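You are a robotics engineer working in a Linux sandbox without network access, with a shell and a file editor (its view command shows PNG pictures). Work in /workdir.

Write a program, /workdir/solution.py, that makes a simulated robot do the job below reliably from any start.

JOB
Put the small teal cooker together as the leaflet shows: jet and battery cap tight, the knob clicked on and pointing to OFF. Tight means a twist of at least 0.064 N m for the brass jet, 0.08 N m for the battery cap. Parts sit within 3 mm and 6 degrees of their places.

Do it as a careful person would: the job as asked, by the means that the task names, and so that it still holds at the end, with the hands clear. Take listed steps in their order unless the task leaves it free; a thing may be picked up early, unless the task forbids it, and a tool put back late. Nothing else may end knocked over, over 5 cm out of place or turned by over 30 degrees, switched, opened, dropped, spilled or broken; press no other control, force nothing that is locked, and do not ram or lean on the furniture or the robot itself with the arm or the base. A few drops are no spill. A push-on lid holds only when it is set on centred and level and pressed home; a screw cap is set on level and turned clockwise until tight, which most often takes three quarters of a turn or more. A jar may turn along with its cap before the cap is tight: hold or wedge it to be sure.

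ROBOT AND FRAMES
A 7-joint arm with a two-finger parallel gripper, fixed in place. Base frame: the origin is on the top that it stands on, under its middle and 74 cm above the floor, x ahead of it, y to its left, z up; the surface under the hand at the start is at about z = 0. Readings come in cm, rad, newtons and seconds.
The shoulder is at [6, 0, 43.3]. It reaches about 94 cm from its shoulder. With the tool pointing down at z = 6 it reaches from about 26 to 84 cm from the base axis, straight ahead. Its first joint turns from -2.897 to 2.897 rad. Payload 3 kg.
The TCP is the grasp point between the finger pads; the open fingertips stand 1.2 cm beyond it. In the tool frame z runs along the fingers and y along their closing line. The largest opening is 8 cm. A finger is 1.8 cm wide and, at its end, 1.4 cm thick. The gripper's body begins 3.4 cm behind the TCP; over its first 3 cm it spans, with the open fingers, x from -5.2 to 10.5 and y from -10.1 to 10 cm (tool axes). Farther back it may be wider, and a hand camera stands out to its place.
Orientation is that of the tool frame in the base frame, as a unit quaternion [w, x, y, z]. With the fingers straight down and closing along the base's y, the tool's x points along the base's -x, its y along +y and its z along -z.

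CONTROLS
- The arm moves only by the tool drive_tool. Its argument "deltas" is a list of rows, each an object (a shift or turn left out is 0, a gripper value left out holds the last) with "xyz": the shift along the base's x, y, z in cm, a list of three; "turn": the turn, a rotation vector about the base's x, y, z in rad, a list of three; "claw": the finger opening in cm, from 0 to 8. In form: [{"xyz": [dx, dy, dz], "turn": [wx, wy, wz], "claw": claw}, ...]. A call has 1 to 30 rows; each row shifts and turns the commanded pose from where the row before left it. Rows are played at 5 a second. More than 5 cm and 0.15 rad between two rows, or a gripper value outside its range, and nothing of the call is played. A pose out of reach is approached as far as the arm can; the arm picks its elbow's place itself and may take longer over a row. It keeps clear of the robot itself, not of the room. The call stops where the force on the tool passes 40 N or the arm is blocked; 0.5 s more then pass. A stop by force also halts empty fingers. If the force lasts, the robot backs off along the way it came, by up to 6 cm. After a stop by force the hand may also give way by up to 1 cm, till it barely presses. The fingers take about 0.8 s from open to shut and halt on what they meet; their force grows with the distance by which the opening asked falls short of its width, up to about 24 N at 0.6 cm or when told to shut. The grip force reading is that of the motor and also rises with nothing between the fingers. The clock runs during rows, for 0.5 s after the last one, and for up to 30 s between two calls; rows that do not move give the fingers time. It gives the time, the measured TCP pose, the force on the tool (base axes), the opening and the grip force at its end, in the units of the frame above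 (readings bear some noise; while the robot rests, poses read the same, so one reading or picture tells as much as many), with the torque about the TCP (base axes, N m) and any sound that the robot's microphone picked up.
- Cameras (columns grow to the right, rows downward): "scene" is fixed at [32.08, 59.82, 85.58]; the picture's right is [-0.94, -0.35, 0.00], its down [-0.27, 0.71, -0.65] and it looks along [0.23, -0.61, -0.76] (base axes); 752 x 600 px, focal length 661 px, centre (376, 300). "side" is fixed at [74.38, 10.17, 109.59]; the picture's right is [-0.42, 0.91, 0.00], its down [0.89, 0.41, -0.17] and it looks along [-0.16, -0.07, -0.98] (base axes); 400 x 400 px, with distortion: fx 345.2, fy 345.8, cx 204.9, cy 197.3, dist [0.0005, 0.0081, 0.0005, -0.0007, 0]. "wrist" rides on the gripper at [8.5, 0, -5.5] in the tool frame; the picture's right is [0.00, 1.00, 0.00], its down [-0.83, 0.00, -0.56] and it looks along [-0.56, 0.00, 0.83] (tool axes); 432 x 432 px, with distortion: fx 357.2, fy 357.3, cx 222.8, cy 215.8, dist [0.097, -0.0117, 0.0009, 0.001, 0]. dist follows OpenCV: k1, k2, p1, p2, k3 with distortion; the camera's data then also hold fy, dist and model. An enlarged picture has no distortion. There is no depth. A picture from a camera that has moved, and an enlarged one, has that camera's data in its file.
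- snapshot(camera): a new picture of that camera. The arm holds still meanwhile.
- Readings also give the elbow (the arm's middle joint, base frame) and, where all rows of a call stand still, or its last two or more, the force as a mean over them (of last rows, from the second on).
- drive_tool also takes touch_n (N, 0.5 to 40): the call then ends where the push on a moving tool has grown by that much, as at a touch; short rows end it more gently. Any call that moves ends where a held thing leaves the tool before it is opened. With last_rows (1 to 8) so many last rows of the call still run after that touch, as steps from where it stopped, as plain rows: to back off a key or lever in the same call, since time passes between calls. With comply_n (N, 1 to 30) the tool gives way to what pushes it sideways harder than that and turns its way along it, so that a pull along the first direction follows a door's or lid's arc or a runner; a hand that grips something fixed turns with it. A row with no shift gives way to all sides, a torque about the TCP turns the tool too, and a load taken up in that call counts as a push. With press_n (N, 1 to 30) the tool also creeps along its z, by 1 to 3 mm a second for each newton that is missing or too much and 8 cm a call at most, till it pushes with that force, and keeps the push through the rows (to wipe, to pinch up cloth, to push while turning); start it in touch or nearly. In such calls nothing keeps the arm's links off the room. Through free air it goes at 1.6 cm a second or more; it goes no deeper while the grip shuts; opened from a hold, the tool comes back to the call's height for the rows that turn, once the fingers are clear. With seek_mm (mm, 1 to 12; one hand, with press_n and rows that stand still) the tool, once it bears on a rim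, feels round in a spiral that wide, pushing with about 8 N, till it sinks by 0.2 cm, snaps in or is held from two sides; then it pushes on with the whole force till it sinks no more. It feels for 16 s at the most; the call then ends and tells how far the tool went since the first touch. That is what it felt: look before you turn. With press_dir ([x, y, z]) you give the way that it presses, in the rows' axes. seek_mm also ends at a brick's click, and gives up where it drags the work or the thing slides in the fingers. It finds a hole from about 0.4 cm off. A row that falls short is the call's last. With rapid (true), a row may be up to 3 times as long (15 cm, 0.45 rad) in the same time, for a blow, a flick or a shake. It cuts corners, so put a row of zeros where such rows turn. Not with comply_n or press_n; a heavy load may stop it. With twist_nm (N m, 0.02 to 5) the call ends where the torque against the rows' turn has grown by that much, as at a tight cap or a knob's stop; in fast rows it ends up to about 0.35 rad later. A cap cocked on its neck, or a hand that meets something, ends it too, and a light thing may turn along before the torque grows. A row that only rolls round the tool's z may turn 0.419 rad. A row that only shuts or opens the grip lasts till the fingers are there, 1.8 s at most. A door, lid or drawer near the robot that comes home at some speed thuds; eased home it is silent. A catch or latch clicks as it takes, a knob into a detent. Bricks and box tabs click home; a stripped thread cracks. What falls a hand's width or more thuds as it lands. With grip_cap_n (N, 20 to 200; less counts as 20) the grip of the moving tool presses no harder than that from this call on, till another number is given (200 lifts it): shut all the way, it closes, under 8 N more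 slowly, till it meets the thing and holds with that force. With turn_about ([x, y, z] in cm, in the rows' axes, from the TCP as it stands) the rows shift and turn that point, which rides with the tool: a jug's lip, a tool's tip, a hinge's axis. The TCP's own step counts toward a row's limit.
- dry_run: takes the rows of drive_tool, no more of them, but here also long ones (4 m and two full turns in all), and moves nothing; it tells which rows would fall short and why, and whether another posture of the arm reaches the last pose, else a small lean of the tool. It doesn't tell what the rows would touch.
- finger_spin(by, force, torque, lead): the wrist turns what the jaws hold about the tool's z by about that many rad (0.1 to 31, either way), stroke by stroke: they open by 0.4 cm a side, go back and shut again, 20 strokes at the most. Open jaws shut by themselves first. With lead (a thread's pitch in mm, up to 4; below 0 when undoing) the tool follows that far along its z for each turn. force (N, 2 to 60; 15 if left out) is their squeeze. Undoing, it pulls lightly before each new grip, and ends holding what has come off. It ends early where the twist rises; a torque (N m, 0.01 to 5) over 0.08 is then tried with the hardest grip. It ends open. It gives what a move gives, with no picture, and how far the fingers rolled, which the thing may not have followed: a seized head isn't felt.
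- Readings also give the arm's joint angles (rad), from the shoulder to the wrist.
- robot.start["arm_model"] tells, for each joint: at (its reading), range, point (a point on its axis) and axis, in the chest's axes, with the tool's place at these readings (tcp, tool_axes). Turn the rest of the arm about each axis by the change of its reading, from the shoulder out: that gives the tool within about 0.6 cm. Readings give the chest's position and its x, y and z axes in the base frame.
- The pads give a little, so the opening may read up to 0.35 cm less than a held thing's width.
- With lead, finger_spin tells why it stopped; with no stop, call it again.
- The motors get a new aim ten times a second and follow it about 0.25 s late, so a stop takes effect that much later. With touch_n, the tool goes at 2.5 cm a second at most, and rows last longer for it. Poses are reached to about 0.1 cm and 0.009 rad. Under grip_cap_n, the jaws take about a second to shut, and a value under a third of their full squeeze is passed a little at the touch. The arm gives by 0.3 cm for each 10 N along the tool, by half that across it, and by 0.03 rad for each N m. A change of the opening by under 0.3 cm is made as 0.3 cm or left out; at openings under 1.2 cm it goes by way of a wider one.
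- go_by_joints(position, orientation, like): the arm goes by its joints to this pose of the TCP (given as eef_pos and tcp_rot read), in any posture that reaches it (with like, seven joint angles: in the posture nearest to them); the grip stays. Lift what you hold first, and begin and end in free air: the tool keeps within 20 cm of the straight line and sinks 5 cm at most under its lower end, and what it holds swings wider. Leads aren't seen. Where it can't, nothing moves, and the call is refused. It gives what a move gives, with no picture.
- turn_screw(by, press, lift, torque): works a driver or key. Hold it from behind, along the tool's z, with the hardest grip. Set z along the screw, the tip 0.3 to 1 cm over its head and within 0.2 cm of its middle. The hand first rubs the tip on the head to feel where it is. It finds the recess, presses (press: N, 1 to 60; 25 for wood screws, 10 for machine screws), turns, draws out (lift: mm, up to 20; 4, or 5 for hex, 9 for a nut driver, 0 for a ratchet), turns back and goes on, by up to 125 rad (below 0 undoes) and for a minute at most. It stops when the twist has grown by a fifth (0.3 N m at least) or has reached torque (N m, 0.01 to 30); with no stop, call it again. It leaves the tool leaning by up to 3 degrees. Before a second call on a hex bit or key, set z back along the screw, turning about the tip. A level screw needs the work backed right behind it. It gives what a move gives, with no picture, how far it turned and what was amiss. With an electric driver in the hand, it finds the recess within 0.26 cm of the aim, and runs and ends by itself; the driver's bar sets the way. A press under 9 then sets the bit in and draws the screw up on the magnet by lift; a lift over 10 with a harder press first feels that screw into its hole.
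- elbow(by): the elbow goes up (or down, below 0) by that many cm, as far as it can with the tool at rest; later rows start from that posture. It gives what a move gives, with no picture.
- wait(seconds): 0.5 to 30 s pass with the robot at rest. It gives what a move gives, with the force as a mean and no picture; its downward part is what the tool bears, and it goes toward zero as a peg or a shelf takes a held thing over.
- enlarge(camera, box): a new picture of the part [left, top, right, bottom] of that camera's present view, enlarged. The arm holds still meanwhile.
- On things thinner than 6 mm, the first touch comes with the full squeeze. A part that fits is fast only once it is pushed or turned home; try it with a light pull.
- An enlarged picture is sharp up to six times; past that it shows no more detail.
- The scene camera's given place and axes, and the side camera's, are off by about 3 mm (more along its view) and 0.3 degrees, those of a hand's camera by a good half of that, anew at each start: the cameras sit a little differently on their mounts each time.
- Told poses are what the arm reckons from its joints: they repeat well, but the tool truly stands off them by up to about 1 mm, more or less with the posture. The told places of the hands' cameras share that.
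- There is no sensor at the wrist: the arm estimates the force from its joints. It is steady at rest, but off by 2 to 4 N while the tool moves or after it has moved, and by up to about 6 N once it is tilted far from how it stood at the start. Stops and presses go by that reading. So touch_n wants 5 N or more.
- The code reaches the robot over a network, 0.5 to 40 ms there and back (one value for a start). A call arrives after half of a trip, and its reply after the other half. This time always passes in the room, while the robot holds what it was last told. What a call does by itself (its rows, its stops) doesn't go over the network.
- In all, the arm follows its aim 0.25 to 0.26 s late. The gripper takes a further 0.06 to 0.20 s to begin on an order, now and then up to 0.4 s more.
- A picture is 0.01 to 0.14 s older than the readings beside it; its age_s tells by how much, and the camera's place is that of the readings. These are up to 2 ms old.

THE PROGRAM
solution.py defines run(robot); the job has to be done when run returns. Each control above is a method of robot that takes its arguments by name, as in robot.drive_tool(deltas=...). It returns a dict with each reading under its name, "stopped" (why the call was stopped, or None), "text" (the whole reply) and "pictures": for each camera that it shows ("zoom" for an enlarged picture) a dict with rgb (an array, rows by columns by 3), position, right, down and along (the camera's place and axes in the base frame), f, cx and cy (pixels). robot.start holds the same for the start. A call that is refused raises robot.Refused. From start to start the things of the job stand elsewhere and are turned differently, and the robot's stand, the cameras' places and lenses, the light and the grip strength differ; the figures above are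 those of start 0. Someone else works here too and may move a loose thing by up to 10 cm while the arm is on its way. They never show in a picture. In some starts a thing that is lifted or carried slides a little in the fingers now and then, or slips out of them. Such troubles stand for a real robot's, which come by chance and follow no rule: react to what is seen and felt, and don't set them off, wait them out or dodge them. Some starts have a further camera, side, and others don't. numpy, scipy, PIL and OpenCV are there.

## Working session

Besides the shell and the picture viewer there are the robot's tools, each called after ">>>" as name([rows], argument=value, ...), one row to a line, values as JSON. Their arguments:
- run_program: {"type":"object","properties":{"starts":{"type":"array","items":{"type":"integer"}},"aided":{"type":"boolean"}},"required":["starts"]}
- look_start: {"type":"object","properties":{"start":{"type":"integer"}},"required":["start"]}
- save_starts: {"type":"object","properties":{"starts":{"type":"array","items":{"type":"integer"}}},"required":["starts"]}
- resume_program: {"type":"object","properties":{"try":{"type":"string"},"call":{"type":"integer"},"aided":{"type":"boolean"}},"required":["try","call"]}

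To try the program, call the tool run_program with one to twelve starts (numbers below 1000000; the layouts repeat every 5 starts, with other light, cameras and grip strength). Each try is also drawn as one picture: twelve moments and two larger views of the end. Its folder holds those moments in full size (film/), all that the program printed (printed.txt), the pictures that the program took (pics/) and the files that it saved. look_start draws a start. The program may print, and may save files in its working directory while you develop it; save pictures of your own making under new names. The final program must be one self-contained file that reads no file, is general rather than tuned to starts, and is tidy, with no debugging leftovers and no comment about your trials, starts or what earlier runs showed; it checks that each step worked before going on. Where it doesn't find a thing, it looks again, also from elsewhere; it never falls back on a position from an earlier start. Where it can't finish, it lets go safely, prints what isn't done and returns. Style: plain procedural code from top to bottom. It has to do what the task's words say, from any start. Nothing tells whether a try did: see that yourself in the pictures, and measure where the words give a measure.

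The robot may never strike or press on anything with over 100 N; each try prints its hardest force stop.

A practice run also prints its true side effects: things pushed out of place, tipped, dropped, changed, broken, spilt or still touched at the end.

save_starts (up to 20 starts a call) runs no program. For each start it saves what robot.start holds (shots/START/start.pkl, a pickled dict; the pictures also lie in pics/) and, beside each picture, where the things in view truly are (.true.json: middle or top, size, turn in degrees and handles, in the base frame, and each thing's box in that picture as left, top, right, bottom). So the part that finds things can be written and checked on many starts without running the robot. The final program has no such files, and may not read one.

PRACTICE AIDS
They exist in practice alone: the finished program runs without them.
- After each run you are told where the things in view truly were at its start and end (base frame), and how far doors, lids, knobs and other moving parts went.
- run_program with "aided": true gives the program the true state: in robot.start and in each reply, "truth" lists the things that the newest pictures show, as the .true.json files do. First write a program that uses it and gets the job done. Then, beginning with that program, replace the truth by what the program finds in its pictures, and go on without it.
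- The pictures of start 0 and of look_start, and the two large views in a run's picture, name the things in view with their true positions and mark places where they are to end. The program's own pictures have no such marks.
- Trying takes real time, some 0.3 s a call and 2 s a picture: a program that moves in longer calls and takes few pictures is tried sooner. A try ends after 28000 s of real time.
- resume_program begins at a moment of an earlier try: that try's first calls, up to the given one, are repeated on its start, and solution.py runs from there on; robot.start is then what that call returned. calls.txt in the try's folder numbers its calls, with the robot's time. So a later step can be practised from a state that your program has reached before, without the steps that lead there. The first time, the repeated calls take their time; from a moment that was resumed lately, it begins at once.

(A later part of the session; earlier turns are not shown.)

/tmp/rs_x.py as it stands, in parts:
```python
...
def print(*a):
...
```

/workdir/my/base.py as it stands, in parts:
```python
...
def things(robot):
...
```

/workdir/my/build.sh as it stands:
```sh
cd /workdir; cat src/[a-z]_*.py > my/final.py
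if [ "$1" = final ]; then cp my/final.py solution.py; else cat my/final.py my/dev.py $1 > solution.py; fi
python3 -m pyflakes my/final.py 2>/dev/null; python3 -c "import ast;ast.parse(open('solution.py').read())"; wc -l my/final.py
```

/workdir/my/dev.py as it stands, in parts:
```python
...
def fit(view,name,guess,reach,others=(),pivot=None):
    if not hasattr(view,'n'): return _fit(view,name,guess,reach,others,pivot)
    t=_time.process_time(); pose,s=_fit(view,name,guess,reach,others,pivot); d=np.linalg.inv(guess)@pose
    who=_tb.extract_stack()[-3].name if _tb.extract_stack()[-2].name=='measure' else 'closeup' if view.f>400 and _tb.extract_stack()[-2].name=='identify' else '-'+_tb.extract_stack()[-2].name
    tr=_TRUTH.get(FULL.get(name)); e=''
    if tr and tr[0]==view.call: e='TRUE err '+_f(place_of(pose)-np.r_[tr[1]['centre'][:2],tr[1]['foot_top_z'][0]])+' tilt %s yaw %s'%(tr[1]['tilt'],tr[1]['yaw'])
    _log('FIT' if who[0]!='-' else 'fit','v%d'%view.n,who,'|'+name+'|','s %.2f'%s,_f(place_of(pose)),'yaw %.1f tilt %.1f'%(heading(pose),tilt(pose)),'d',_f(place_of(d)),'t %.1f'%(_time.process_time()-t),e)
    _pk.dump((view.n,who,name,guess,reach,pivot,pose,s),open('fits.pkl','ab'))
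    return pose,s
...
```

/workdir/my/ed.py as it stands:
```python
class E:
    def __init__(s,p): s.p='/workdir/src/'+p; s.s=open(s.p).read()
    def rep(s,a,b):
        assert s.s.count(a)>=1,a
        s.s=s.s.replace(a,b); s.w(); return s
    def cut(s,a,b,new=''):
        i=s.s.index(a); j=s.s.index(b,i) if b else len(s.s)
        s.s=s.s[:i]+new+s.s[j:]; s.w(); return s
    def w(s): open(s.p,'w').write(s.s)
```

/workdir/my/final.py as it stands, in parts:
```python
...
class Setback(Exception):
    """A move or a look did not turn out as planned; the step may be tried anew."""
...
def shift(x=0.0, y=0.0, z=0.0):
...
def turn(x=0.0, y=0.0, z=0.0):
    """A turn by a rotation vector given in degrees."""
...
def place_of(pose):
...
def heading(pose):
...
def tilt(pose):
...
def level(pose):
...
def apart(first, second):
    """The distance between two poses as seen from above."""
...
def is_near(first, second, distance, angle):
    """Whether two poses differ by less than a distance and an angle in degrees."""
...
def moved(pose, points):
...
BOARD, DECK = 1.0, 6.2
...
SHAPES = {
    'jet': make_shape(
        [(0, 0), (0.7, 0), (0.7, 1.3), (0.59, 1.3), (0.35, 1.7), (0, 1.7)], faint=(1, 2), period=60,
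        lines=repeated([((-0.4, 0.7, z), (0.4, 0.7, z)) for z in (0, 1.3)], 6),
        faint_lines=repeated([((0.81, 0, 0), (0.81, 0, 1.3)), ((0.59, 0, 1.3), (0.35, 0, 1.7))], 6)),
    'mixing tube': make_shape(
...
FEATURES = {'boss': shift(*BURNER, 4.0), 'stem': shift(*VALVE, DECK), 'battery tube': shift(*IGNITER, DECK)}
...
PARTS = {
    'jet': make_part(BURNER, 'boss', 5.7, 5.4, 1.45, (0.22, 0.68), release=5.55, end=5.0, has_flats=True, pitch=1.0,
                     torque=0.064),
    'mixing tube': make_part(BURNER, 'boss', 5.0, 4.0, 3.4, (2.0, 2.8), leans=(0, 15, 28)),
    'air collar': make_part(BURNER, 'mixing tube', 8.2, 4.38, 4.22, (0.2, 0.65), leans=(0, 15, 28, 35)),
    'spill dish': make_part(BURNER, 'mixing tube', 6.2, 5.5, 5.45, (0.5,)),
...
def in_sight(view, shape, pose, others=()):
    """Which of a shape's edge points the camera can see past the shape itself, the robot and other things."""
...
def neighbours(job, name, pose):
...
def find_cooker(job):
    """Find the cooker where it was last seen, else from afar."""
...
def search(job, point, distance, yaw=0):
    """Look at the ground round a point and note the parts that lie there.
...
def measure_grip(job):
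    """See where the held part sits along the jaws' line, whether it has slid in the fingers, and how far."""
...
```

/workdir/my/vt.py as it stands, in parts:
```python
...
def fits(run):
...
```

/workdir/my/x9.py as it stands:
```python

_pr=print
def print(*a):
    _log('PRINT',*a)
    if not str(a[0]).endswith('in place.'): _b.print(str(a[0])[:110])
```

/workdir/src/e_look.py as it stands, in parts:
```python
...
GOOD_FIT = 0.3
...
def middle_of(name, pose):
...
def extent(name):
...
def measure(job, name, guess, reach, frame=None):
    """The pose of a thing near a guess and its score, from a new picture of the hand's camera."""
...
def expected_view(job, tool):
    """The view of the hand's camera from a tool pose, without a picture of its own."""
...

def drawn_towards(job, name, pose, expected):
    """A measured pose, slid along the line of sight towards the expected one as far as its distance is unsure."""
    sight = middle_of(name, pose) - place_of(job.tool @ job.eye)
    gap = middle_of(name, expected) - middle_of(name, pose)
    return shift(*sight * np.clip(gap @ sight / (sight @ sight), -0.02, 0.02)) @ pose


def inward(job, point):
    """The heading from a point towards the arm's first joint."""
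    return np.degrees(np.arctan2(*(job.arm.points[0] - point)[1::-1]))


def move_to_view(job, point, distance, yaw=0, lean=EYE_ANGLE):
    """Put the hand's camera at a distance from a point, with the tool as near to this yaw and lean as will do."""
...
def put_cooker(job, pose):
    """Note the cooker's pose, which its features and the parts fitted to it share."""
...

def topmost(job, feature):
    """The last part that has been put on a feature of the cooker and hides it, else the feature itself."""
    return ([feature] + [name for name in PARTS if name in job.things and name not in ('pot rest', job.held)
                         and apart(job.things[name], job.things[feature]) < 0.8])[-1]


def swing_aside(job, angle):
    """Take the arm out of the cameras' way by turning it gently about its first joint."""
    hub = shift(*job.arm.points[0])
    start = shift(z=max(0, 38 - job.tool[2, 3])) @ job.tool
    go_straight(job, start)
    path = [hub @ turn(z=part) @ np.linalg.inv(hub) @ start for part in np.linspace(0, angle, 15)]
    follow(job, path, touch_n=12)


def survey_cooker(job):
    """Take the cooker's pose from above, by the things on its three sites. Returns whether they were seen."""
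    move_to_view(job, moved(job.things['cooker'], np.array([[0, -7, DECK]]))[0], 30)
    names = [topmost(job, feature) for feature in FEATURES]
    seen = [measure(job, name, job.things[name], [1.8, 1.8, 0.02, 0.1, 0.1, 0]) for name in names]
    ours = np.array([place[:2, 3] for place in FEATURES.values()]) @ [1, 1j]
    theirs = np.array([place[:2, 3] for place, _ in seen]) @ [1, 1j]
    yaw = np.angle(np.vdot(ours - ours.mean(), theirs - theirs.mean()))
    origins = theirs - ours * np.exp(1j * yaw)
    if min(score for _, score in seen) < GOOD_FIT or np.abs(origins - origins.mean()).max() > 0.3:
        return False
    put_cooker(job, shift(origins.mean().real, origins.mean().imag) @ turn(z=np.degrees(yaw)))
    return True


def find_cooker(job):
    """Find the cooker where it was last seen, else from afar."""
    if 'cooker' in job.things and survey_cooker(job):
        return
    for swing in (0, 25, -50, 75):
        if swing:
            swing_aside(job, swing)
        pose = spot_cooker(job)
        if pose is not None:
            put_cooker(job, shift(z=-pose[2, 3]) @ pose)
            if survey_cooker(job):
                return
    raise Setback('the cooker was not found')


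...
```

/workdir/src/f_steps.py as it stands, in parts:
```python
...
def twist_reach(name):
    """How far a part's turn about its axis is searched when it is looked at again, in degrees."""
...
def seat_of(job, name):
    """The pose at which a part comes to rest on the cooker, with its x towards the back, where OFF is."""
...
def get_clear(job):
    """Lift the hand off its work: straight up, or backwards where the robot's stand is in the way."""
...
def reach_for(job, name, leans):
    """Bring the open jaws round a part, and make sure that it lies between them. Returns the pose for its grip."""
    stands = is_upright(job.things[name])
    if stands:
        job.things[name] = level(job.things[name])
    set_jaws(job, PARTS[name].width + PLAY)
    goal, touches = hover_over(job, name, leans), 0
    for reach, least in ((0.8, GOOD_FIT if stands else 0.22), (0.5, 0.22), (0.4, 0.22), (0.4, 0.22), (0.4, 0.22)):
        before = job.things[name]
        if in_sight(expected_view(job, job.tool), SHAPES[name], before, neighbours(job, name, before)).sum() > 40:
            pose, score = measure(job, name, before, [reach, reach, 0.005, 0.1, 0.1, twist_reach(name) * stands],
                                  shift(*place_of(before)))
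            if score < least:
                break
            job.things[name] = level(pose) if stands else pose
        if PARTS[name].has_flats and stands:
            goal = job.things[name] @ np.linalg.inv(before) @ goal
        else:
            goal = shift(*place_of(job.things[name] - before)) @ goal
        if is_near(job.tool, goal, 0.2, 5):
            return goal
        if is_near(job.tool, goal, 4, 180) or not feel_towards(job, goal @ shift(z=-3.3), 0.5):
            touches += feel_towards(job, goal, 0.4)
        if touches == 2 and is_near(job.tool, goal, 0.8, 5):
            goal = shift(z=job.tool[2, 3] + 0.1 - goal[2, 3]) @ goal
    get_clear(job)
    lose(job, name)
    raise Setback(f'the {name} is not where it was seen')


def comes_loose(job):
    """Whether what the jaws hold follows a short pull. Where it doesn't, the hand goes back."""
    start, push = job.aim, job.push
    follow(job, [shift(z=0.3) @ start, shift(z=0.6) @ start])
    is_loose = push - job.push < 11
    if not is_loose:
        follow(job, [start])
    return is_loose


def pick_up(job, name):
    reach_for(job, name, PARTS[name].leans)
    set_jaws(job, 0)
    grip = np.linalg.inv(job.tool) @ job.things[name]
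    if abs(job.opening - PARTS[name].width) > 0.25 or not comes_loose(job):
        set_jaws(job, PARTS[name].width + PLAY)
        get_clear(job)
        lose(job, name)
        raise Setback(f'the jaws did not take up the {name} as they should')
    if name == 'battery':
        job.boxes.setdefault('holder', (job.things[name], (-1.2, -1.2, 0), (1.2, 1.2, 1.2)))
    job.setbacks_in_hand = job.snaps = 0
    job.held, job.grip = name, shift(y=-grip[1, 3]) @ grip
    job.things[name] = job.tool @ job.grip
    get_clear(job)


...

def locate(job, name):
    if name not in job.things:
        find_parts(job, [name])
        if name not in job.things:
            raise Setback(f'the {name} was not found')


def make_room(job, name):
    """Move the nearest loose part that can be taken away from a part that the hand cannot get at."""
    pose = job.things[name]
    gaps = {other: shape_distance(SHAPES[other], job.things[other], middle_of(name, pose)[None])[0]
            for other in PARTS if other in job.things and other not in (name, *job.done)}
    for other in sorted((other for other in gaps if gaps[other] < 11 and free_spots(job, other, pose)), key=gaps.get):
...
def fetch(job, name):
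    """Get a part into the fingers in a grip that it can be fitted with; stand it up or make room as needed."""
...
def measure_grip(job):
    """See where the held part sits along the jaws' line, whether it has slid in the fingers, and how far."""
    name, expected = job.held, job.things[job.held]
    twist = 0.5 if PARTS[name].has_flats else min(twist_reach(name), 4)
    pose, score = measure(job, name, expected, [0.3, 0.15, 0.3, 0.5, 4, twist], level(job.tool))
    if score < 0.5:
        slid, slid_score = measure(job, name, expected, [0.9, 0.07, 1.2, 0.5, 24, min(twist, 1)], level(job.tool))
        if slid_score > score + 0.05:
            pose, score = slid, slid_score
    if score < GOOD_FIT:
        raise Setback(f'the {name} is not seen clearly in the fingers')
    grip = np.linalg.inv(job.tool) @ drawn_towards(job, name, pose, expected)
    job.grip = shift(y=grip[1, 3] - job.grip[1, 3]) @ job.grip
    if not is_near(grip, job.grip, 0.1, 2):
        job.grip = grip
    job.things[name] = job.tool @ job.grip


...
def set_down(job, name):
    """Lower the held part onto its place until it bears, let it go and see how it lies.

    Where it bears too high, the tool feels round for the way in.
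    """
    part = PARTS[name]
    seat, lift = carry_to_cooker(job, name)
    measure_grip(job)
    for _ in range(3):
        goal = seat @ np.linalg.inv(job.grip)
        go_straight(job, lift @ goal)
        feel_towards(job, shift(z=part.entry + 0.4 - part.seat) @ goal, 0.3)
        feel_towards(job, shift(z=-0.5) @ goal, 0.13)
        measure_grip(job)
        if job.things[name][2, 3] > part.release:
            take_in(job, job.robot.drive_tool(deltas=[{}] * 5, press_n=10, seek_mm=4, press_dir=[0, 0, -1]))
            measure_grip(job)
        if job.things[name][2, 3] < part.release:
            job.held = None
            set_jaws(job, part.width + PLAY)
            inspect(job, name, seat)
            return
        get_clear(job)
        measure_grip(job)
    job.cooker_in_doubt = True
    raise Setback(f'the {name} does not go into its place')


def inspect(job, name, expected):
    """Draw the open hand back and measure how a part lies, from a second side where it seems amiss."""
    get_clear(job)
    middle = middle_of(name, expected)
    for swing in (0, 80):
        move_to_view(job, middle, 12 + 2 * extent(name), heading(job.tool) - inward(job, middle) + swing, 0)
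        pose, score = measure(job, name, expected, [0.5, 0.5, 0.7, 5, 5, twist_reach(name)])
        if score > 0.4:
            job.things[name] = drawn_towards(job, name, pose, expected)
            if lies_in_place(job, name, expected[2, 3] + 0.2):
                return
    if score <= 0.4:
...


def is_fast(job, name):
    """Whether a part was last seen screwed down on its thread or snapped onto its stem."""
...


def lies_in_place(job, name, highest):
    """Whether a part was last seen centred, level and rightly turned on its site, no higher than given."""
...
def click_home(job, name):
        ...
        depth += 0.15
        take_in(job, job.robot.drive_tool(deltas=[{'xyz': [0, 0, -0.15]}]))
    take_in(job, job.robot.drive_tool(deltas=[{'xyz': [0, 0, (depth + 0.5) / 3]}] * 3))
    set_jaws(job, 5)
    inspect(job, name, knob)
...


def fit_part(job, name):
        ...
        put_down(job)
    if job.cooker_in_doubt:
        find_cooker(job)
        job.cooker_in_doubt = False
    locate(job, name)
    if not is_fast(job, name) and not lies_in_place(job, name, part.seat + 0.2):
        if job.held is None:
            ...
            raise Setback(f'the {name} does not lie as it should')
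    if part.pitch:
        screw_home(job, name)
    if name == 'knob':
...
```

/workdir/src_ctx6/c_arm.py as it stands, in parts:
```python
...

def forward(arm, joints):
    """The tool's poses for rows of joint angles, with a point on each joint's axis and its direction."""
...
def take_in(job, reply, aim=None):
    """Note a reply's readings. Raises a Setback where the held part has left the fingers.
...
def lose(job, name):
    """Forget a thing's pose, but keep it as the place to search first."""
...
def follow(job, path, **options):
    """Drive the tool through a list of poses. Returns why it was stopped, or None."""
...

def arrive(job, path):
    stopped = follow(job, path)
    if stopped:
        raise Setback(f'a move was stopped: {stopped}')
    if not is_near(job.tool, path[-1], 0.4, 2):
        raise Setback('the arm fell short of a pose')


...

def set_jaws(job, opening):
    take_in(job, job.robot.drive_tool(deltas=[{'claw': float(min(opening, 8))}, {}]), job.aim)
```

View /workdir/my/m.png

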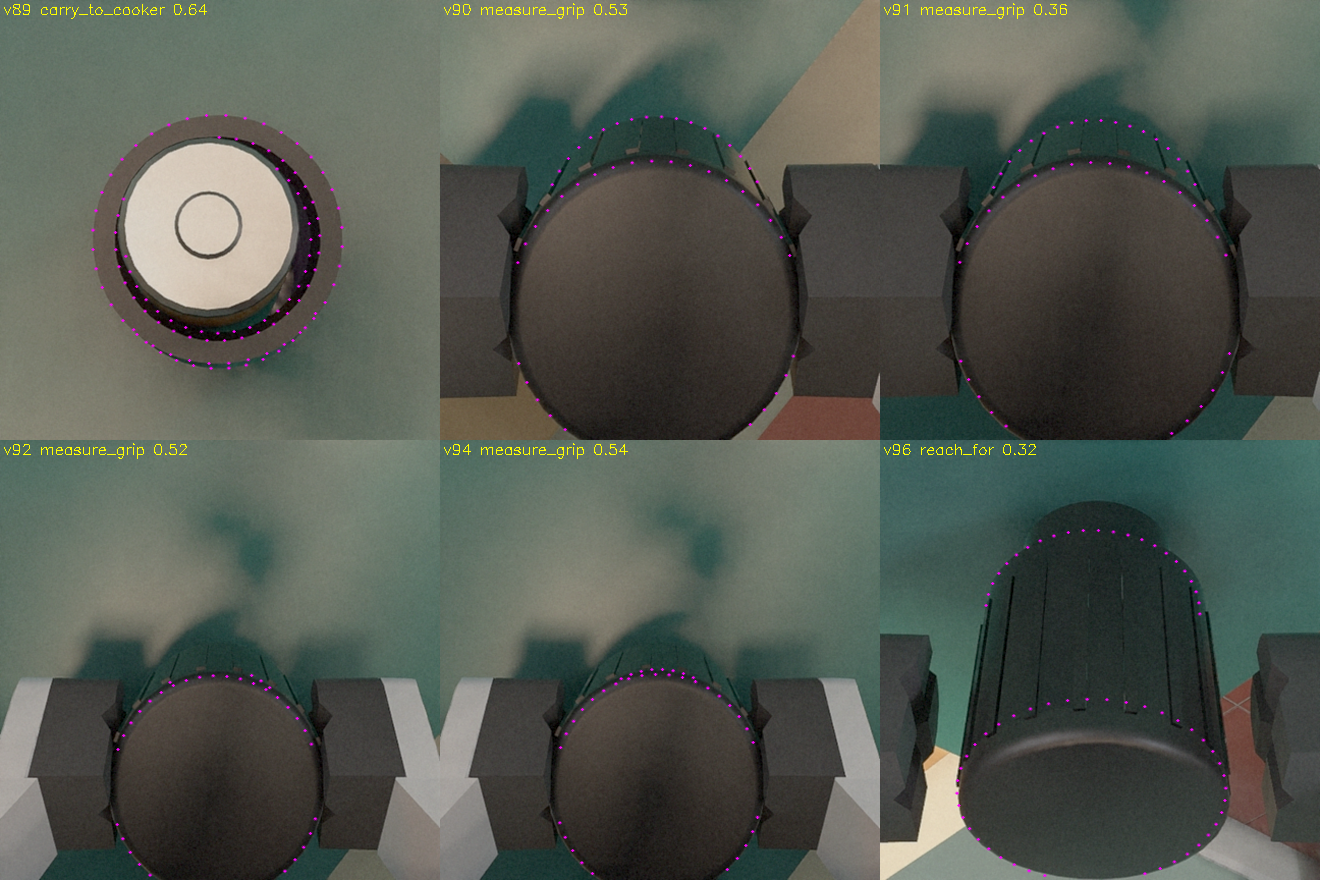

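```bash
cd /workdir; export OMP_NUM_THREADS=1; cat > my/mg.py <<'E'
import glob,re,pickle,sys
import numpy as np
exec(open('my/final.py').read())
def load(f):
    out=[]
    with open(f,'rb') as h:
        while True:
            try: out.append(pickle.load(h))
            except EOFError: return out
for d in sorted(glob.glob('runs/0[3-9]*_start*')):
    if d[5:8]<'033': continue
    try: F=load(d+'/fits.pkl')
    except Exception: continue
    log=open(d+'/log.txt').read()
    for a,b in zip(F,F[1:]):
        if a[1]==b[1]=='measure_grip' and b[4][4]==24 and b[7]>a[7]+0.0:
            res=[]
            for e in (a,b):
                v=pickle.load(open(d+'/v%03d.pkl'%e[0],'rb'))
                view=SimpleNamespace(pose=v['pose'],f=v['f'],centre=v['centre'],screens=v['screens'],size=np.array([432,432]))
                view.size=np.array(cv2.imdecode(v['png'],1).shape[1::-1])
                job=SimpleNamespace(things=v['things'])
                n=in_sight(view,SHAPES[e[2]],e[6],neighbours(job,e[2],e[3])).sum()
                m=re.search(r'FIT v%d measure_grip.*TRUE err \[([^\]]*)\] tilt (\S+)'%e[0],log)
                err=np.linalg.norm(np.array(m.group(1).split(),float)[:2]) if m else -1
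                res.append((e[7],n,err,tilt(e[6]),m.group(2) if m else '?'))
            (s,n,er,t,tt),(s2,n2,er2,t2,_)=res
            if s2>s+0.03: print(d[5:],a[2][:12].ljust(12),'s %.2f %.2f n %d %d ratio %.2f | err %.2f %.2f tilt %.0f %.0f true %s'%(s,s2,n,n2,s2*n2/(s*n+1e-9),er,er2,t,t2,tt))
E
python3 my/mg.py
```

```text
038_start21 burner cup   s 0.26 0.53 n 243 249 ratio 2.07 | err 0.16 0.11 tilt 2 9 true 9
041_start35 battery cap  s 0.47 0.59 n 49 34 ratio 0.87 | err 0.01 0.53 tilt 0 8 true 0
041_start37 battery cap  s 0.44 0.59 n 46 31 ratio 0.90 | err 0.07 0.55 tilt 0 9 true 0
041_start38 battery cap  s 0.49 0.59 n 51 39 ratio 0.91 | err 0.09 0.43 tilt 1 7 true 0
041_start38 knob         s 0.38 0.42 n 111 100 ratio 1.00 | err 0.13 0.14 tilt 0 0 true 0
041_start42 battery cap  s 0.47 0.55 n 50 32 ratio 0.76 | err 0.06 0.61 tilt 0 9 true 0
043_start49 battery cap  s 0.41 0.54 n 55 41 ratio 0.98 | err 0.09 0.46 tilt 0 8 true 0
043_start50 spill dish   s 0.43 0.64 n 213 222 ratio 1.55 | err 0.31 0.05 tilt 1 1 true 0
043_start50 battery cap  s 0.50 0.59 n 51 36 ratio 0.83 | err 0.04 0.38 tilt 0 7 true 1
043_start52 spill dish   s 0.49 0.65 n 218 217 ratio 1.31 | err 0.19 0.04 tilt 1 2 true 3
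043_start52 battery cap  s 0.36 0.52 n 48 33 ratio 0.99 | err 0.05 0.44 tilt 0 8 true 1
043_start52 battery cap  s 0.47 0.54 n 39 37 ratio 1.09 | err 0.47 0.53 tilt 9 10 true 0
043_start53 battery cap  s 0.46 0.57 n 48 33 ratio 0.84 | err 0.13 0.57 tilt 1 8 true 0
043_start54 battery cap  s 0.49 0.56 n 48 37 ratio 0.88 | err 0.08 0.55 tilt 1 7 true 0
043_start55 battery cap  s 0.50 0.57 n 55 36 ratio 0.75 | err 0.07 0.51 tilt 1 9 true 0
043_start57 battery cap  s 0.44 0.50 n 50 51 ratio 1.15 | err 0.07 0.15 tilt 0 2 true 0
043_start58 battery cap  s 0.48 0.55 n 59 42 ratio 0.82 | err 0.10 0.65 tilt 0 11 true 0
```

```bash
cd /workdir/my; cat > e.py <<'E'
from ed import E
c=E('c_arm.py')
c.rep('''def arrive(job, path):
    stopped = follow(job, path)
    if stopped:
''','''def arrive(job, path):
    """Follow a path to its end, with one correction where the tool has come out beside it."""
    stopped = follow(job, path)
    if not stopped and not is_near(job.tool, path[-1], 0.4, 2) and is_near(job.tool, path[-1], 2, 5):
        stopped = follow(job, path[-1:])
    if stopped:
''')
c.rep('''def set_jaws(job, opening):''','''def nudge(job, steps):
    """Shift the commanded pose by small steps, whether the tool can follow them or not."""
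    take_in(job, job.robot.drive_tool(deltas=[{'xyz': np.array(step, float).tolist()} for step in steps]))


def feel_round(job):
    """Press down and feel round until the held part sinks; then take off what is left of the sideways push."""
    reply = take_in(job, job.robot.drive_tool(deltas=[{}] * 5, press_n=10, seek_mm=4, press_dir=[0, 0, -1]))
    sideways = np.multiply(reply['contact_force'], [1, 1, 0])
    if np.linalg.norm(sideways) > 6:
        nudge(job, [sideways / STIFFNESS])


def set_jaws(job, opening):''')
c.rep('''def forward(arm, joints):''','''STIFFNESS = 22


def forward(arm, joints):''')
c.rep('''the arm

STIFFNESS = 22
''','''the arm

STIFFNESS = 22  # N for each cm by which the tool is held off its commanded pose
''')
e=E('e_look.py')
e.rep('''def drawn_towards(''','''def points_in_sight(job, name, pose):
    """How many of a thing's edge points the hand's camera would see at a pose."""
    return in_sight(expected_view(job, job.tool), SHAPES[name], pose, neighbours(job, name, pose)).sum()


def drawn_towards(''')
e.cut('def topmost(job','def swing_aside','''def topmost(job, feature):
    """The last part that has been fitted on a feature of the cooker and hides it, else the feature itself."""
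    return ([feature] + [name for name in job.done if name != 'pot rest'
                         and apart(FEATURES[feature], shift(*PARTS[name].site)) < 1])[-1]


''')
e.cut('def survey_cooker','def find_cooker','''def survey_cooker(job):
    """Take the cooker's pose from above, by the things on its three sites. Returns whether they were seen.

    Once the work has begun, one site may be hidden by the part that is being fitted.
    """
    move_to_view(job, moved(job.things['cooker'], np.array([[0, -7, DECK]]))[0], 30)
    pairs = []
    for feature, site in FEATURES.items():
        name = topmost(job, feature)
        pose, score = measure(job, name, job.things[name], [1.8, 1.8, 0.02, 0.1, 0.1, 0])
        if score > GOOD_FIT:
            pairs.append((complex(*site[:2, 3]), complex(*pose[:2, 3])))
    if len(pairs) < (2 if job.done else 3):
        return False
    ours, theirs = np.transpose(pairs)
    yaw = np.angle(np.vdot(ours - ours.mean(), theirs - theirs.mean()))
    origins = theirs - ours * np.exp(1j * yaw)
    if np.abs(origins - origins.mean()).max() > 0.1 * len(pairs):
        return False
    put_cooker(job, shift(origins.mean().real, origins.mean().imag) @ turn(z=np.degrees(yaw)))
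    return True


''')
f=E('f_steps.py')
f.rep('''        if in_sight(expected_view(job, job.tool), SHAPES[name], before, neighbours(job, name, before)).sum() > 40:''','''        if points_in_sight(job, name, before) > 40:''')
f.cut('def comes_loose','def pick_up','''def comes_loose(job):
    """Whether what the jaws hold follows a short pull. Where it doesn't, the hand goes back."""
    push = job.push
    nudge(job, [(0, 0, 0.35)] * 2)
    is_loose = push - job.push < 11
    if not is_loose:
        nudge(job, [(0, 0, -0.35)] * 2)
    return is_loose


''')
f.rep('''    """See where the held part sits along the jaws' line, whether it has slid in the fingers, and how far."""
''','''    """See where the held part sits along the jaws' line, whether it has slid in the fingers, and how far.

    A wide slide is believed only where it explains clearly more of the picture's edges.
    """
''')
f.rep('''        if slid_score > score + 0.05:
''','''        weight, slid_weight = score * points_in_sight(job, name, pose), slid_score * points_in_sight(job, name, slid)
        if score < GOOD_FIT or slid_weight > 1.2 * weight:
''')
f.rep('''            take_in(job, job.robot.drive_tool(deltas=[{}] * 5, press_n=10, seek_mm=4, press_dir=[0, 0, -1]))
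''','''            feel_round(job)
''')
f.cut('def inspect(job','def is_fast','''def is_seen_at(job, name, expected):
    """Measure how a part lies near a pose, from a second side where it seems amiss. Returns whether it was seen."""
    middle = middle_of(name, expected)
    for swing in (0, 80):
        move_to_view(job, middle, 12 + 2 * extent(name), heading(job.tool) - inward(job, middle) + swing, 0)
        pose, score = measure(job, name, expected, [0.5, 0.5, 0.7, 5, 5, twist_reach(name)])
        if score > 0.4:
            job.things[name] = drawn_towards(job, name, pose, expected)
            if lies_in_place(job, name, expected[2, 3] + 0.2):
                break
    return score > 0.4


def inspect(job, name, expected):
    """Draw the open hand back and see how a part lies."""
    get_clear(job)
    if not is_seen_at(job, name, expected):
        lose(job, name)
        job.cooker_in_doubt = True
        raise Setback(f'the {name} is not seen in its place')


''')
f.rep('''        take_in(job, job.robot.drive_tool(deltas=[{'xyz': [0, 0, -0.15]}]))
    take_in(job, job.robot.drive_tool(deltas=[{'xyz': [0, 0, (depth + 0.5) / 3]}] * 3))
''','''        nudge(job, [(0, 0, -0.15)])
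    nudge(job, [(0, 0, (depth + 0.5) / 3)] * 3)
''')
f.cut('''    locate(job, name)
    if not is_fast''','''    if part.pitch:
        screw''','''    locate(job, name)
    pose = job.things[name]
    if job.held is None and apart(pose, seat_of(job, name)) < 1 and not is_fast(job, name):
        is_seen_at(job, name, shift(z=part.seat - pose[2, 3]) @ level(pose))
    if not is_fast(job, name) and not lies_in_place(job, name, part.seat + 0.2):
        if job.held is None:
            fetch(job, name)
        set_down(job, name)
        if not lies_in_place(job, name, part.seat + 0.2):
            job.cooker_in_doubt = True
            raise Setback(f'the {name} does not lie as it should')
''')
E
python3 e.py; cd ..; sed -i "s/_tb.extract_stack()\[-3\].name if/_tb.extract_stack()[-3].name.replace('is_seen_at','inspect') if/" my/dev.py; sh my/build.sh my/x9.py; grep -n "fit_part battery cap" runs/043_start52/log.txt | head -4
```

```text
1579 my/final.py
378:272 469 > fit_part battery cap
412:297 516 > fit_part battery cap
431:310 532 > fit_part battery cap
450:323 546 > fit_part battery cap
```

```bash
cd /workdir/my; cat > e.py <<'E'
from ed import E
f=E('f_steps.py')
f.rep('''    if job.cooker_in_doubt:
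        find_cooker(job)
        job.cooker_in_doubt = False
    locate(job, name)
''','''    locate(job, name)
    if job.cooker_in_doubt:
        find_cooker(job)
        job.cooker_in_doubt = False
''')
E
python3 e.py; cd ..; python3 my/rs.py 043_start52:297,043_start52:272 "battery cap,dial ring"
```

```text
1579 my/final.py
```

>>> resume_program(try="043_start52", call=297, aided=true)

```text
start 52: the program ran to its end; ended at 929 s after 217 calls; force stops 0; side effects: none; picture: runs/044_start52/film.png
truly, at the start (base frame, cm): small teal cooker middle [49.1, -7.9, 4.2], turned 136.0 degrees; mixing tube middle [39.8, 11.4, 3.1], turned 139.0 degrees; copper air collar middle [33.5, 16.7, 1.7], turned 139.0 degrees; spill dish middle [27.6, 5.1, 1.8], turned 139.0 degrees; burner cup middle [26.0, 21.9, 2.1], turned 139.0 degrees; brass flame ring middle [41.9, 19.7, 1.9], turned 139.0 degrees; black burner disc middle [34.7, 25.7, 1.7], turned 139.0 degrees; black pot rest middle [66.0, -30.8, 4.3], turned 136.0 degrees; spark battery middle [15.3, 10.5, 3.5], turned 139.0 degrees; chrome dial ring middle [83.3, -24.7, 1.5], turned 136.0 degrees; brass jet middle [71.2, -12.9, 1.9], turned 136.0 degrees; battery cap middle [19.8, 15.6, 2.4], turned 139.0 degrees; pointer knob middle [77.1, -18.7, 2.3], turned 136.0 degrees; cooker leaflet middle [29.2, -30.4, 13.3], turned 136.0 degrees; cooker parts board middle [69.8, -26.9, 0.5], turned 136.0 degrees
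truly, at the end (base frame, cm): small teal cooker middle [48.6, -7.5, 4.2], turned 138.0 degrees; mixing tube middle [47.5, -8.8, 6.1], turned 136.0 degrees; copper air collar middle [47.5, -8.8, 5.1], turned 96.0 degrees; spill dish middle [47.4, -8.9, 6.3], turned 145.0 degrees; burner cup middle [47.5, -8.8, 8.3], turned 77.0 degrees; brass flame ring middle [47.6, -8.9, 9.6], turned 32.0 degrees; black burner disc middle [47.7, -8.9, 10.5], turned 87.0 degrees; black pot rest middle [66.0, -30.8, 4.3], turned 136.0 degrees; spark battery middle [61.9, -3.4, 6.5], turned 176.0 degrees; chrome dial ring middle [83.3, -24.7, 1.5], turned 136.0 degrees; battery cap middle [61.9, -3.3, 8.6], turned 101.0 degrees; pointer knob middle [77.1, -18.7, 2.3], turned 136.0 degrees; cooker parts board middle [69.8, -26.9, 0.5], turned 136.0 degrees; cooker parts board middle [29.9, 13.7, 1.1], turned 139.0 degrees; cooker leaflet middle [29.2, -30.4, 13.3], turned 136.0 degrees
Setback: the jaws did not take up the battery cap as they should.
Setback: the jaws did not take up the battery cap as they should.
Setback: the jaws did not take up the battery cap as they should.
Setback: the jaws did not take up the battery cap as they should.
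Setback: the jaws did not take up the battery cap as they should.
Setback: the jaws did not take up the battery cap as they should.
Setback: the jaws did not take up the battery cap as they should.
```

```bash
cd /workdir; grep -v "dry_run" runs/044_start52/log.txt | sed -E 's/J \[[^]]*\]//' | grep -v "^[0-9 ]*fit " | head -60 | cut -c1-190
```

```text
1 517 . wait 0  [61.38 -3.52 12.84] F [0.2 -0.4 -0.7] op 4.03   
1 517 > fit_part battery cap
1 517 > put_down
3 520 . drive_tool 8  [61.89 -3.79 16.26] F [-0.5 -0.4 -1.1] op 4.03   
4 520 FIT v1 inspect |battery cap| s 0.58 [61.97 -3.81 7.14] yaw -34.2 tilt 0.4 d [-0.39 -0.22 -0.03] t 0.2 TRUE err [-0.03 0.09 -0.06] tilt 0 yaw 101.0
6 523 . drive_tool 14  [62.30 -4.34 16.23] F [-0.9 -1.0 -1.3] op 4.03   
7 523 FIT v2 inspect |battery cap| s 0.53 [61.96 -3.79 7.16] yaw -34.2 tilt 0.1 d [-0.41 -0.21 -0.01] t 0.2 TRUE err [-0.04 0.11 -0.04] tilt 0 yaw 101.0
7 523 > fetch battery cap
7 523 > pick_up battery cap
8 524 . drive_tool 2  [62.30 -4.35 16.24] F [-0.9 -1.0 -1.3] op 4.03   
8 524 > hover_over battery cap
10 528 . drive_tool 14  [61.94 -3.80 14.63] F [-0.7 0.0 -0.8] op 4.03   
10 528 GRIP battery cap yaw 176 lean 0
11 528 FIT v3 reach_for |battery cap| s 0.59 [61.98 -3.84 7.15] yaw -34.2 tilt 0.0 d [0.05 -0.03 0.00] t 0.1 TRUE err [-0.02 0.06 -0.05] tilt 0 yaw 101.0
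12 530 . drive_tool 5 touch [61.98 -3.88 12.40] F [-0.2 -0.9 0.3] op 4.03   
13 532 . drive_tool 9 touch [62.00 -3.90 9.17] F [-0.5 -0.4 0.1] op 4.03   
14 532 FIT v4 reach_for |battery cap| s 0.42 [62.02 -3.84 7.15] yaw -34.2 tilt 0.0 d [0.03 0.01 -0.00] t 0.1 TRUE err [0.02 0.06 -0.05] tilt 0 yaw 101.0
15 534 . drive_tool 2  [61.99 -3.85 9.17] F [-0.2 2.0 -0.1] op 2.82   
16 534 . drive_tool 2  [61.94 -3.91 9.38] F [5.2 0.2 -13.0] op 2.82   
17 535 . drive_tool 2  [61.99 -3.87 9.16] F [-0.2 0.8 -0.9] op 2.82   
18 536 . drive_tool 2  [61.99 -3.90 9.16] F [-0.3 -0.1 0.2] op 4.03   
19 538 . drive_tool 3  [61.99 -3.90 12.90] F [-0.1 -1.3 -1.8] op 4.03   
19 538 PRINT Setback: the jaws did not take up the battery cap as they should.
20 539 . drive_tool 3  [62.00 -3.91 12.88] F [-0.1 -1.4 -1.8] op 4.03   
20 539 > fit_part battery cap
20 539 > put_down
20 539 > search
22 541 . drive_tool 7  [65.79 -4.11 21.66] F [0.8 -0.5 -1.2] op 4.03   
23 541 > examine battery cap
30 570 . drive_tool 14  [61.62 -4.80 17.40] F [0.1 -1.2 -1.0] op 4.03   
33 575 . drive_tool 23  [61.71 -2.83 17.36] F [-1.5 -0.4 -1.7] op 4.03   
36 587 . drive_tool 3  [61.79 -3.37 16.25] F [-0.9 0.1 0.4] op 4.03   
37 587 FIT v13 inspect |battery cap| s 0.56 [61.97 -3.90 7.14] yaw 175.4 tilt 0.7 d [0.01 0.03 -0.03] t 0.1 TRUE err [-0.03 0.00 -0.06] tilt 0 yaw 101.0
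39 590 . drive_tool 14  [61.40 -3.89 16.23] F [-0.8 -0.8 -1.2] op 4.03   
40 590 FIT v14 inspect |battery cap| s 0.59 [61.97 -3.84 7.17] yaw 175.4 tilt 0.2 d [0.02 -0.02 -0.00] t 0.1 TRUE err [-0.03 0.06 -0.03] tilt 0 yaw 101.0
40 590 > fetch battery cap
40 590 > pick_up battery cap
41 591 . drive_tool 2  [61.40 -3.88 16.24] F [-0.9 -0.8 -1.2] op 4.03   
41 591 > hover_over battery cap
43 593 . drive_tool 4  [61.99 -3.84 14.65] F [-0.4 -0.6 -0.7] op 4.03   
43 593 GRIP battery cap yaw 176 lean 0
44 593 FIT v15 reach_for |battery cap| s 0.58 [61.94 -3.82 7.16] yaw 175.4 tilt 0.0 d [0.03 -0.02 -0.00] t 0.1 TRUE err [-0.06 0.08 -0.04] tilt 0 yaw 101.0
45 595 . drive_tool 5 touch [61.95 -3.87 12.46] F [-0.6 -0.4 0.3] op 4.03   
46 597 . drive_tool 9 touch [61.98 -3.82 9.12] F [0.3 -0.9 -0.4] op 4.03   
47 597 FIT v16 reach_for |battery cap| s 0.50 [62.00 -3.87 7.16] yaw 175.4 tilt 0.0 d [-0.06 0.05 0.00] t 0.1 TRUE err [-0.00 0.03 -0.04] tilt 0 yaw 101.0
48 598 . drive_tool 2  [61.97 -3.85 9.12] F [0.4 -1.9 -0.1] op 2.82   
49 599 . drive_tool 2  [61.90 -3.74 9.29] F [4.7 0.4 -12.7] op 2.82   
50 600 . drive_tool 2  [61.96 -3.70 9.12] F [-1.6 1.9 -1.1] op 2.82   
51 601 . drive_tool 2  [61.98 -3.84 9.13] F [-0.5 -0.7 -0.6] op 4.03   
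52 602 . drive_tool 3  [61.94 -3.89 12.87] F [-0.2 -1.1 -1.0] op 4.03   
52 602 PRINT Setback: the jaws did not take up the battery cap as they should.
53 604 . drive_tool 3  [61.95 -3.89 12.86] F [-0.2 -1.2 -0.8] op 4.03   
53 604 > fit_part battery cap
53 604 > put_down
53 604 > search
55 606 . drive_tool 7  [65.72 -4.13 21.70] F [0.9 -1.8 -0.7] op 4.03   
56 606 > examine battery cap
63 632 . drive_tool 14  [61.74 -4.75 17.45] F [0.1 -1.1 -0.6] op 4.03   
66 637 . drive_tool 23  [61.82 -2.65 17.45] F [-0.6 -0.5 0.2] op 4.03   
69 650 . drive_tool 3  [61.71 -3.26 16.19] F [-0.3 -1.3 0.7] op 4.03   
```

```bash
cd /workdir/my; cat > e.py <<'E'
from ed import E
f=E('f_steps.py')
f.rep('''        lose(job, name)
        job.cooker_in_doubt = True
''','''        lose(job, name)
''')
f.rep('''            job.cooker_in_doubt = True
            raise Setback(f'the {name} does not lie''','''            raise Setback(f'the {name} does not lie''')
f.cut('''    if job.cooker_in_doubt:
        find_cooker(job)''','''    if not is_fast(job, name) and not lies''','''    pose = job.things[name]
    is_on_site = job.held is None and apart(pose, seat_of(job, name)) < 1.5
    if job.cooker_in_doubt or is_on_site:
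        find_cooker(job)
        job.cooker_in_doubt = False
    if is_on_site and not is_fast(job, name):
        is_seen_at(job, name, shift(z=part.seat - pose[2, 3]) @ level(pose))
''')
E
python3 e.py; cd ..; python3 my/rs.py 043_start52:297,043_start52:272 "battery cap,dial ring"
```

```text
1578 my/final.py
```

>>> resume_program(try="043_start52", call=297, aided=true)

```text
start 52: the program ran to its end; ended at 661 s after 61 calls; force stops 0; side effects: none; picture: runs/045_start52/film.png
truly, at the start (base frame, cm): small teal cooker middle [49.1, -7.9, 4.2], turned 136.0 degrees; mixing tube middle [39.8, 11.4, 3.1], turned 139.0 degrees; copper air collar middle [33.5, 16.7, 1.7], turned 139.0 degrees; spill dish middle [27.6, 5.1, 1.8], turned 139.0 degrees; burner cup middle [26.0, 21.9, 2.1], turned 139.0 degrees; brass flame ring middle [41.9, 19.7, 1.9], turned 139.0 degrees; black burner disc middle [34.7, 25.7, 1.7], turned 139.0 degrees; black pot rest middle [66.0, -30.8, 4.3], turned 136.0 degrees; spark battery middle [15.3, 10.5, 3.5], turned 139.0 degrees; chrome dial ring middle [83.3, -24.7, 1.5], turned 136.0 degrees; brass jet middle [71.2, -12.9, 1.9], turned 136.0 degrees; battery cap middle [19.8, 15.6, 2.4], turned 139.0 degrees; pointer knob middle [77.1, -18.7, 2.3], turned 136.0 degrees; cooker leaflet middle [29.2, -30.4, 13.3], turned 136.0 degrees; cooker parts board middle [69.8, -26.9, 0.5], turned 136.0 degrees
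truly, at the end (base frame, cm): small teal cooker middle [48.7, -7.8, 4.2], turned 137.0 degrees; spill dish middle [47.4, -9.1, 6.3], turned 144.0 degrees; burner cup middle [47.6, -9.1, 8.3], turned 76.0 degrees; brass flame ring middle [47.6, -9.1, 9.6], turned 31.0 degrees; black burner disc middle [47.7, -9.1, 10.5], turned 86.0 degrees; black pot rest middle [66.0, -30.8, 4.3], turned 136.0 degrees; chrome dial ring middle [51.8, 5.8, 6.7], turned -17.0 degrees; battery cap middle [62.0, -3.9, 8.0], turned 111.0 degrees; pointer knob middle [77.1, -18.7, 2.3], turned 136.0 degrees; cooker parts board middle [29.9, 13.7, 1.1], turned 139.0 degrees; cooker parts board middle [69.8, -26.9, 0.5], turned 136.0 degrees; cooker leaflet middle [29.2, -30.4, 13.3], turned 136.0 degrees
battery cap
dial ring
```

```bash
cd /workdir; grep -E "survey|inspect|finger_spin|PRINT|carry" runs/045_start52/log.txt | sed -E 's/J \[[^]]*\]//' | cut -c1-190
```

```text
4 519 FIT v1 survey_cooker |burner disc| s 0.81 [47.68 -9.05 9.81] yaw -54.1 tilt 0.4 d [-0.17 -0.04 -0.00] t 0.2 TRUE err [-0.02 0.05 0.01] tilt 0 yaw 86.0
5 519 FIT v2 survey_cooker |stem| s 0.73 [51.78 5.81 6.20] yaw 135.9 tilt 0.0 d [0.53 0.30 -0.00] t 0.2 
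6 519 FIT v3 survey_cooker |battery| s 0.00 [62.42 -4.14 3.99] yaw 35.9 tilt 0.9 d [0.00 -0.00 -0.00] t 0.0 
9 522 FIT v4 inspect |battery cap| s 0.58 [61.94 -3.82 7.15] yaw -34.2 tilt 0.3 d [-0.41 -0.25 -0.02] t 0.2 TRUE err [-0.06 0.08 -0.05] tilt 0 yaw 101.0
24 595 . finger_spin 0  [61.99 -3.78 8.43] F [-0.9 -1.1 -0.4] op 4.43  fingers rolled: 18.151 strokes: 7 
25 616 . finger_spin 0  [62.01 -3.82 8.36] F [-0.5 -0.5 -1.5] op 4.43  fingers rolled: 0.384 strokes: 2 STOP the twist at the wrist rose to the torque asked for
30 620 FIT v10 inspect |battery cap| s 0.54 [61.99 -3.79 6.52] yaw -34.2 tilt 0.5 d [-0.51 -0.19 -0.08] t 0.1 TRUE err [-0.01 0.11 -0.08] tilt 0 yaw 111.0
33 624 FIT v11 inspect |battery cap| s 0.51 [61.96 -3.85 6.58] yaw -34.2 tilt 0.2 d [-0.50 -0.26 -0.02] t 0.2 TRUE err [-0.04 0.05 -0.02] tilt 0 yaw 111.0
33 624 PRINT battery cap done
36 628 FIT v12 survey_cooker |burner disc| s 0.81 [47.66 -9.01 9.81] yaw -52.3 tilt 0.4 d [-0.10 0.05 -0.00] t 0.2 TRUE err [-0.04 0.09 0.01] tilt 0 yaw 86.0
37 628 FIT v13 survey_cooker |stem| s 0.73 [51.75 5.78 6.20] yaw 137.7 tilt 0.0 d [-0.01 0.07 -0.00] t 0.2 
38 628 FIT v14 survey_cooker |battery cap| s 0.56 [61.93 -3.83 6.63] yaw -34.2 tilt 0.2 d [-0.06 0.03 -0.00] t 0.1 TRUE err [-0.07 0.07 0.03] tilt 0 yaw 111.0
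51 650 FIT v17 carry_to_cooker |stem| s 0.46 [51.74 5.86 6.20] yaw 137.1 tilt 0.0 d [0.09 -0.03 0.00] t 0.2 
61 661 FIT v20 inspect |dial ring| s 0.59 [51.75 5.83 6.22] yaw -152.9 tilt 0.0 d [0.01 0.03 0.02] t 0.2 TRUE err [-0.05 0.03 0.02] tilt 0 yaw -17.0
61 661 PRINT dial ring done
```

```bash
cd /workdir; sed -n 8,42p runs/045_start52/log.txt | sed -E 's/J \[[^]]*\]//' | cut -c1-190
```

```text
6 519 FIT v3 survey_cooker |battery| s 0.00 [62.42 -4.14 3.99] yaw 35.9 tilt 0.9 d [0.00 -0.00 -0.00] t 0.0 
8 522 . drive_tool 7  [61.89 -3.80 16.28] F [-0.5 -1.2 0.5] op 4.03   
9 522 FIT v4 inspect |battery cap| s 0.58 [61.94 -3.82 7.15] yaw -34.2 tilt 0.3 d [-0.41 -0.25 -0.02] t 0.2 TRUE err [-0.06 0.08 -0.05] tilt 0 yaw 101.0
9 522 > screw_home battery cap
10 523 . drive_tool 2  [61.87 -3.80 16.27] F [-0.5 -1.2 0.5] op 4.03   
10 523 > hover_over battery cap
12 524 . drive_tool 3  [62.03 -3.84 14.42] F [-1.3 0.9 0.0] op 4.03   
12 524 GRIP battery cap yaw 176 lean 0
13 524 FIT v5 reach_for |battery cap| s 0.37 [62.18 -3.87 6.95] yaw -34.2 tilt 0.0 d [0.11 0.03 0.00] t 0.1 TRUE err [0.18 0.03 -0.25] tilt 0 yaw 101.0
14 526 . drive_tool 5 touch [62.20 -3.88 12.22] F [-1.4 -0.7 -1.1] op 4.03   
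15 528 . drive_tool 9 touch [62.20 -3.84 9.01] F [-0.7 -0.1 -0.3] op 4.03   
16 528 FIT v6 reach_for |battery cap| s 0.37 [62.56 -3.92 6.95] yaw -34.2 tilt 0.0 d [0.34 0.18 0.00] t 0.1 TRUE err [0.56 -0.02 -0.25] tilt 0 yaw 101.0
17 529 . drive_tool 1 touch [62.54 -3.95 8.90] F [-0.9 -0.2 -0.3] op 4.03   
18 529 FIT v7 reach_for |battery cap| s 0.31 [62.46 -3.69 6.95] yaw -34.2 tilt 0.0 d [-0.21 0.13 0.00] t 0.1 TRUE err [0.46 0.21 -0.25] tilt 0 yaw 101.0
19 530 . drive_tool 1 touch [62.54 -3.71 9.04] F [-0.7 -1.6 0.4] op 4.03   
20 530 FIT v8 reach_for |battery cap| s 0.43 [62.54 -3.89 6.95] yaw -34.2 tilt 0.0 d [0.17 -0.13 0.00] t 0.1 TRUE err [0.54 0.01 -0.25] tilt 0 yaw 101.0
21 531 . drive_tool 1 touch [62.59 -3.88 8.96] F [-0.9 -0.9 -1.2] op 4.03   
22 531 FIT v9 reach_for |battery cap| s 0.44 [62.52 -3.92 6.95] yaw -34.2 tilt 0.0 d [0.00 -0.03 0.00] t 0.1 TRUE err [0.52 -0.02 -0.25] tilt 0 yaw 101.0
23 532 . drive_tool 1 touch [62.53 -3.98 8.94] F [-0.7 -0.9 -1.5] op 4.03   
24 595 . finger_spin 0  [61.99 -3.78 8.43] F [-0.9 -1.1 -0.4] op 4.43  fingers rolled: 18.151 strokes: 7 
25 616 . finger_spin 0  [62.01 -3.82 8.36] F [-0.5 -0.5 -1.5] op 4.43  fingers rolled: 0.384 strokes: 2 STOP the twist at the wrist rose to the torque asked for
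26 617 . drive_tool 2  [62.01 -3.82 8.36] F [-0.5 -0.5 -1.4] op 4.03   
27 619 . drive_tool 4  [62.00 -3.81 12.68] F [-0.6 0.1 -1.3] op 4.03   
29 620 . drive_tool 3  [61.99 -3.93 15.68] F [0.2 -1.2 -1.9] op 4.03   
30 620 FIT v10 inspect |battery cap| s 0.54 [61.99 -3.79 6.52] yaw -34.2 tilt 0.5 d [-0.51 -0.19 -0.08] t 0.1 TRUE err [-0.01 0.11 -0.08] tilt 0 yaw 111.0
32 624 . drive_tool 14  [62.47 -4.40 15.63] F [-0.3 -1.4 -1.2] op 4.03   
33 624 FIT v11 inspect |battery cap| s 0.51 [61.96 -3.85 6.58] yaw -34.2 tilt 0.2 d [-0.50 -0.26 -0.02] t 0.2 TRUE err [-0.04 0.05 -0.02] tilt 0 yaw 111.0
33 624 PRINT battery cap done
33 624 > fit_part dial ring
33 624 > put_down
33 624 > find_cooker
35 628 . drive_tool 17  [56.19 -4.24 26.90] F [0.2 -0.5 -1.3] op 4.03   
36 628 FIT v12 survey_cooker |burner disc| s 0.81 [47.66 -9.01 9.81] yaw -52.3 tilt 0.4 d [-0.10 0.05 -0.00] t 0.2 TRUE err [-0.04 0.09 0.01] tilt 0 yaw 86.0
37 628 FIT v13 survey_cooker |stem| s 0.73 [51.75 5.78 6.20] yaw 137.7 tilt 0.0 d [-0.01 0.07 -0.00] t 0.2 
38 628 FIT v14 survey_cooker |battery cap| s 0.56 [61.93 -3.83 6.63] yaw -34.2 tilt 0.2 d [-0.06 0.03 -0.00] t 0.1 TRUE err [-0.07 0.07 0.03] tilt 0 yaw 111.0
```

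```bash
cd /workdir/my; cat > e.py <<'E'
from ed import E
e=E('e_look.py')
e.cut('def drawn_towards','def inward','''def drawn_towards(job, name, pose, expected, known=(1, 1, 1)):
    """A measured pose, slid along the line of sight towards the expected one as far as its distance is unsure.

    known marks the axes along which the expected pose counts.
    """
    sight = middle_of(name, pose) - place_of(job.tool @ job.eye)
    gap = middle_of(name, expected) - middle_of(name, pose)
    return shift(*sight * np.clip((gap * known) @ sight / ((sight * known) @ sight), -0.02, 0.02)) @ pose


''')
f=E('f_steps.py')
f.rep('''            job.things[name] = drawn_towards(job, name, pose, expected)
''','''            job.things[name] = drawn_towards(job, name, pose, expected, known=(0, 0, 1))
''')
E
python3 e.py; cd ..; sh my/build.sh my/x9.py
```

```text
1581 my/final.py
```

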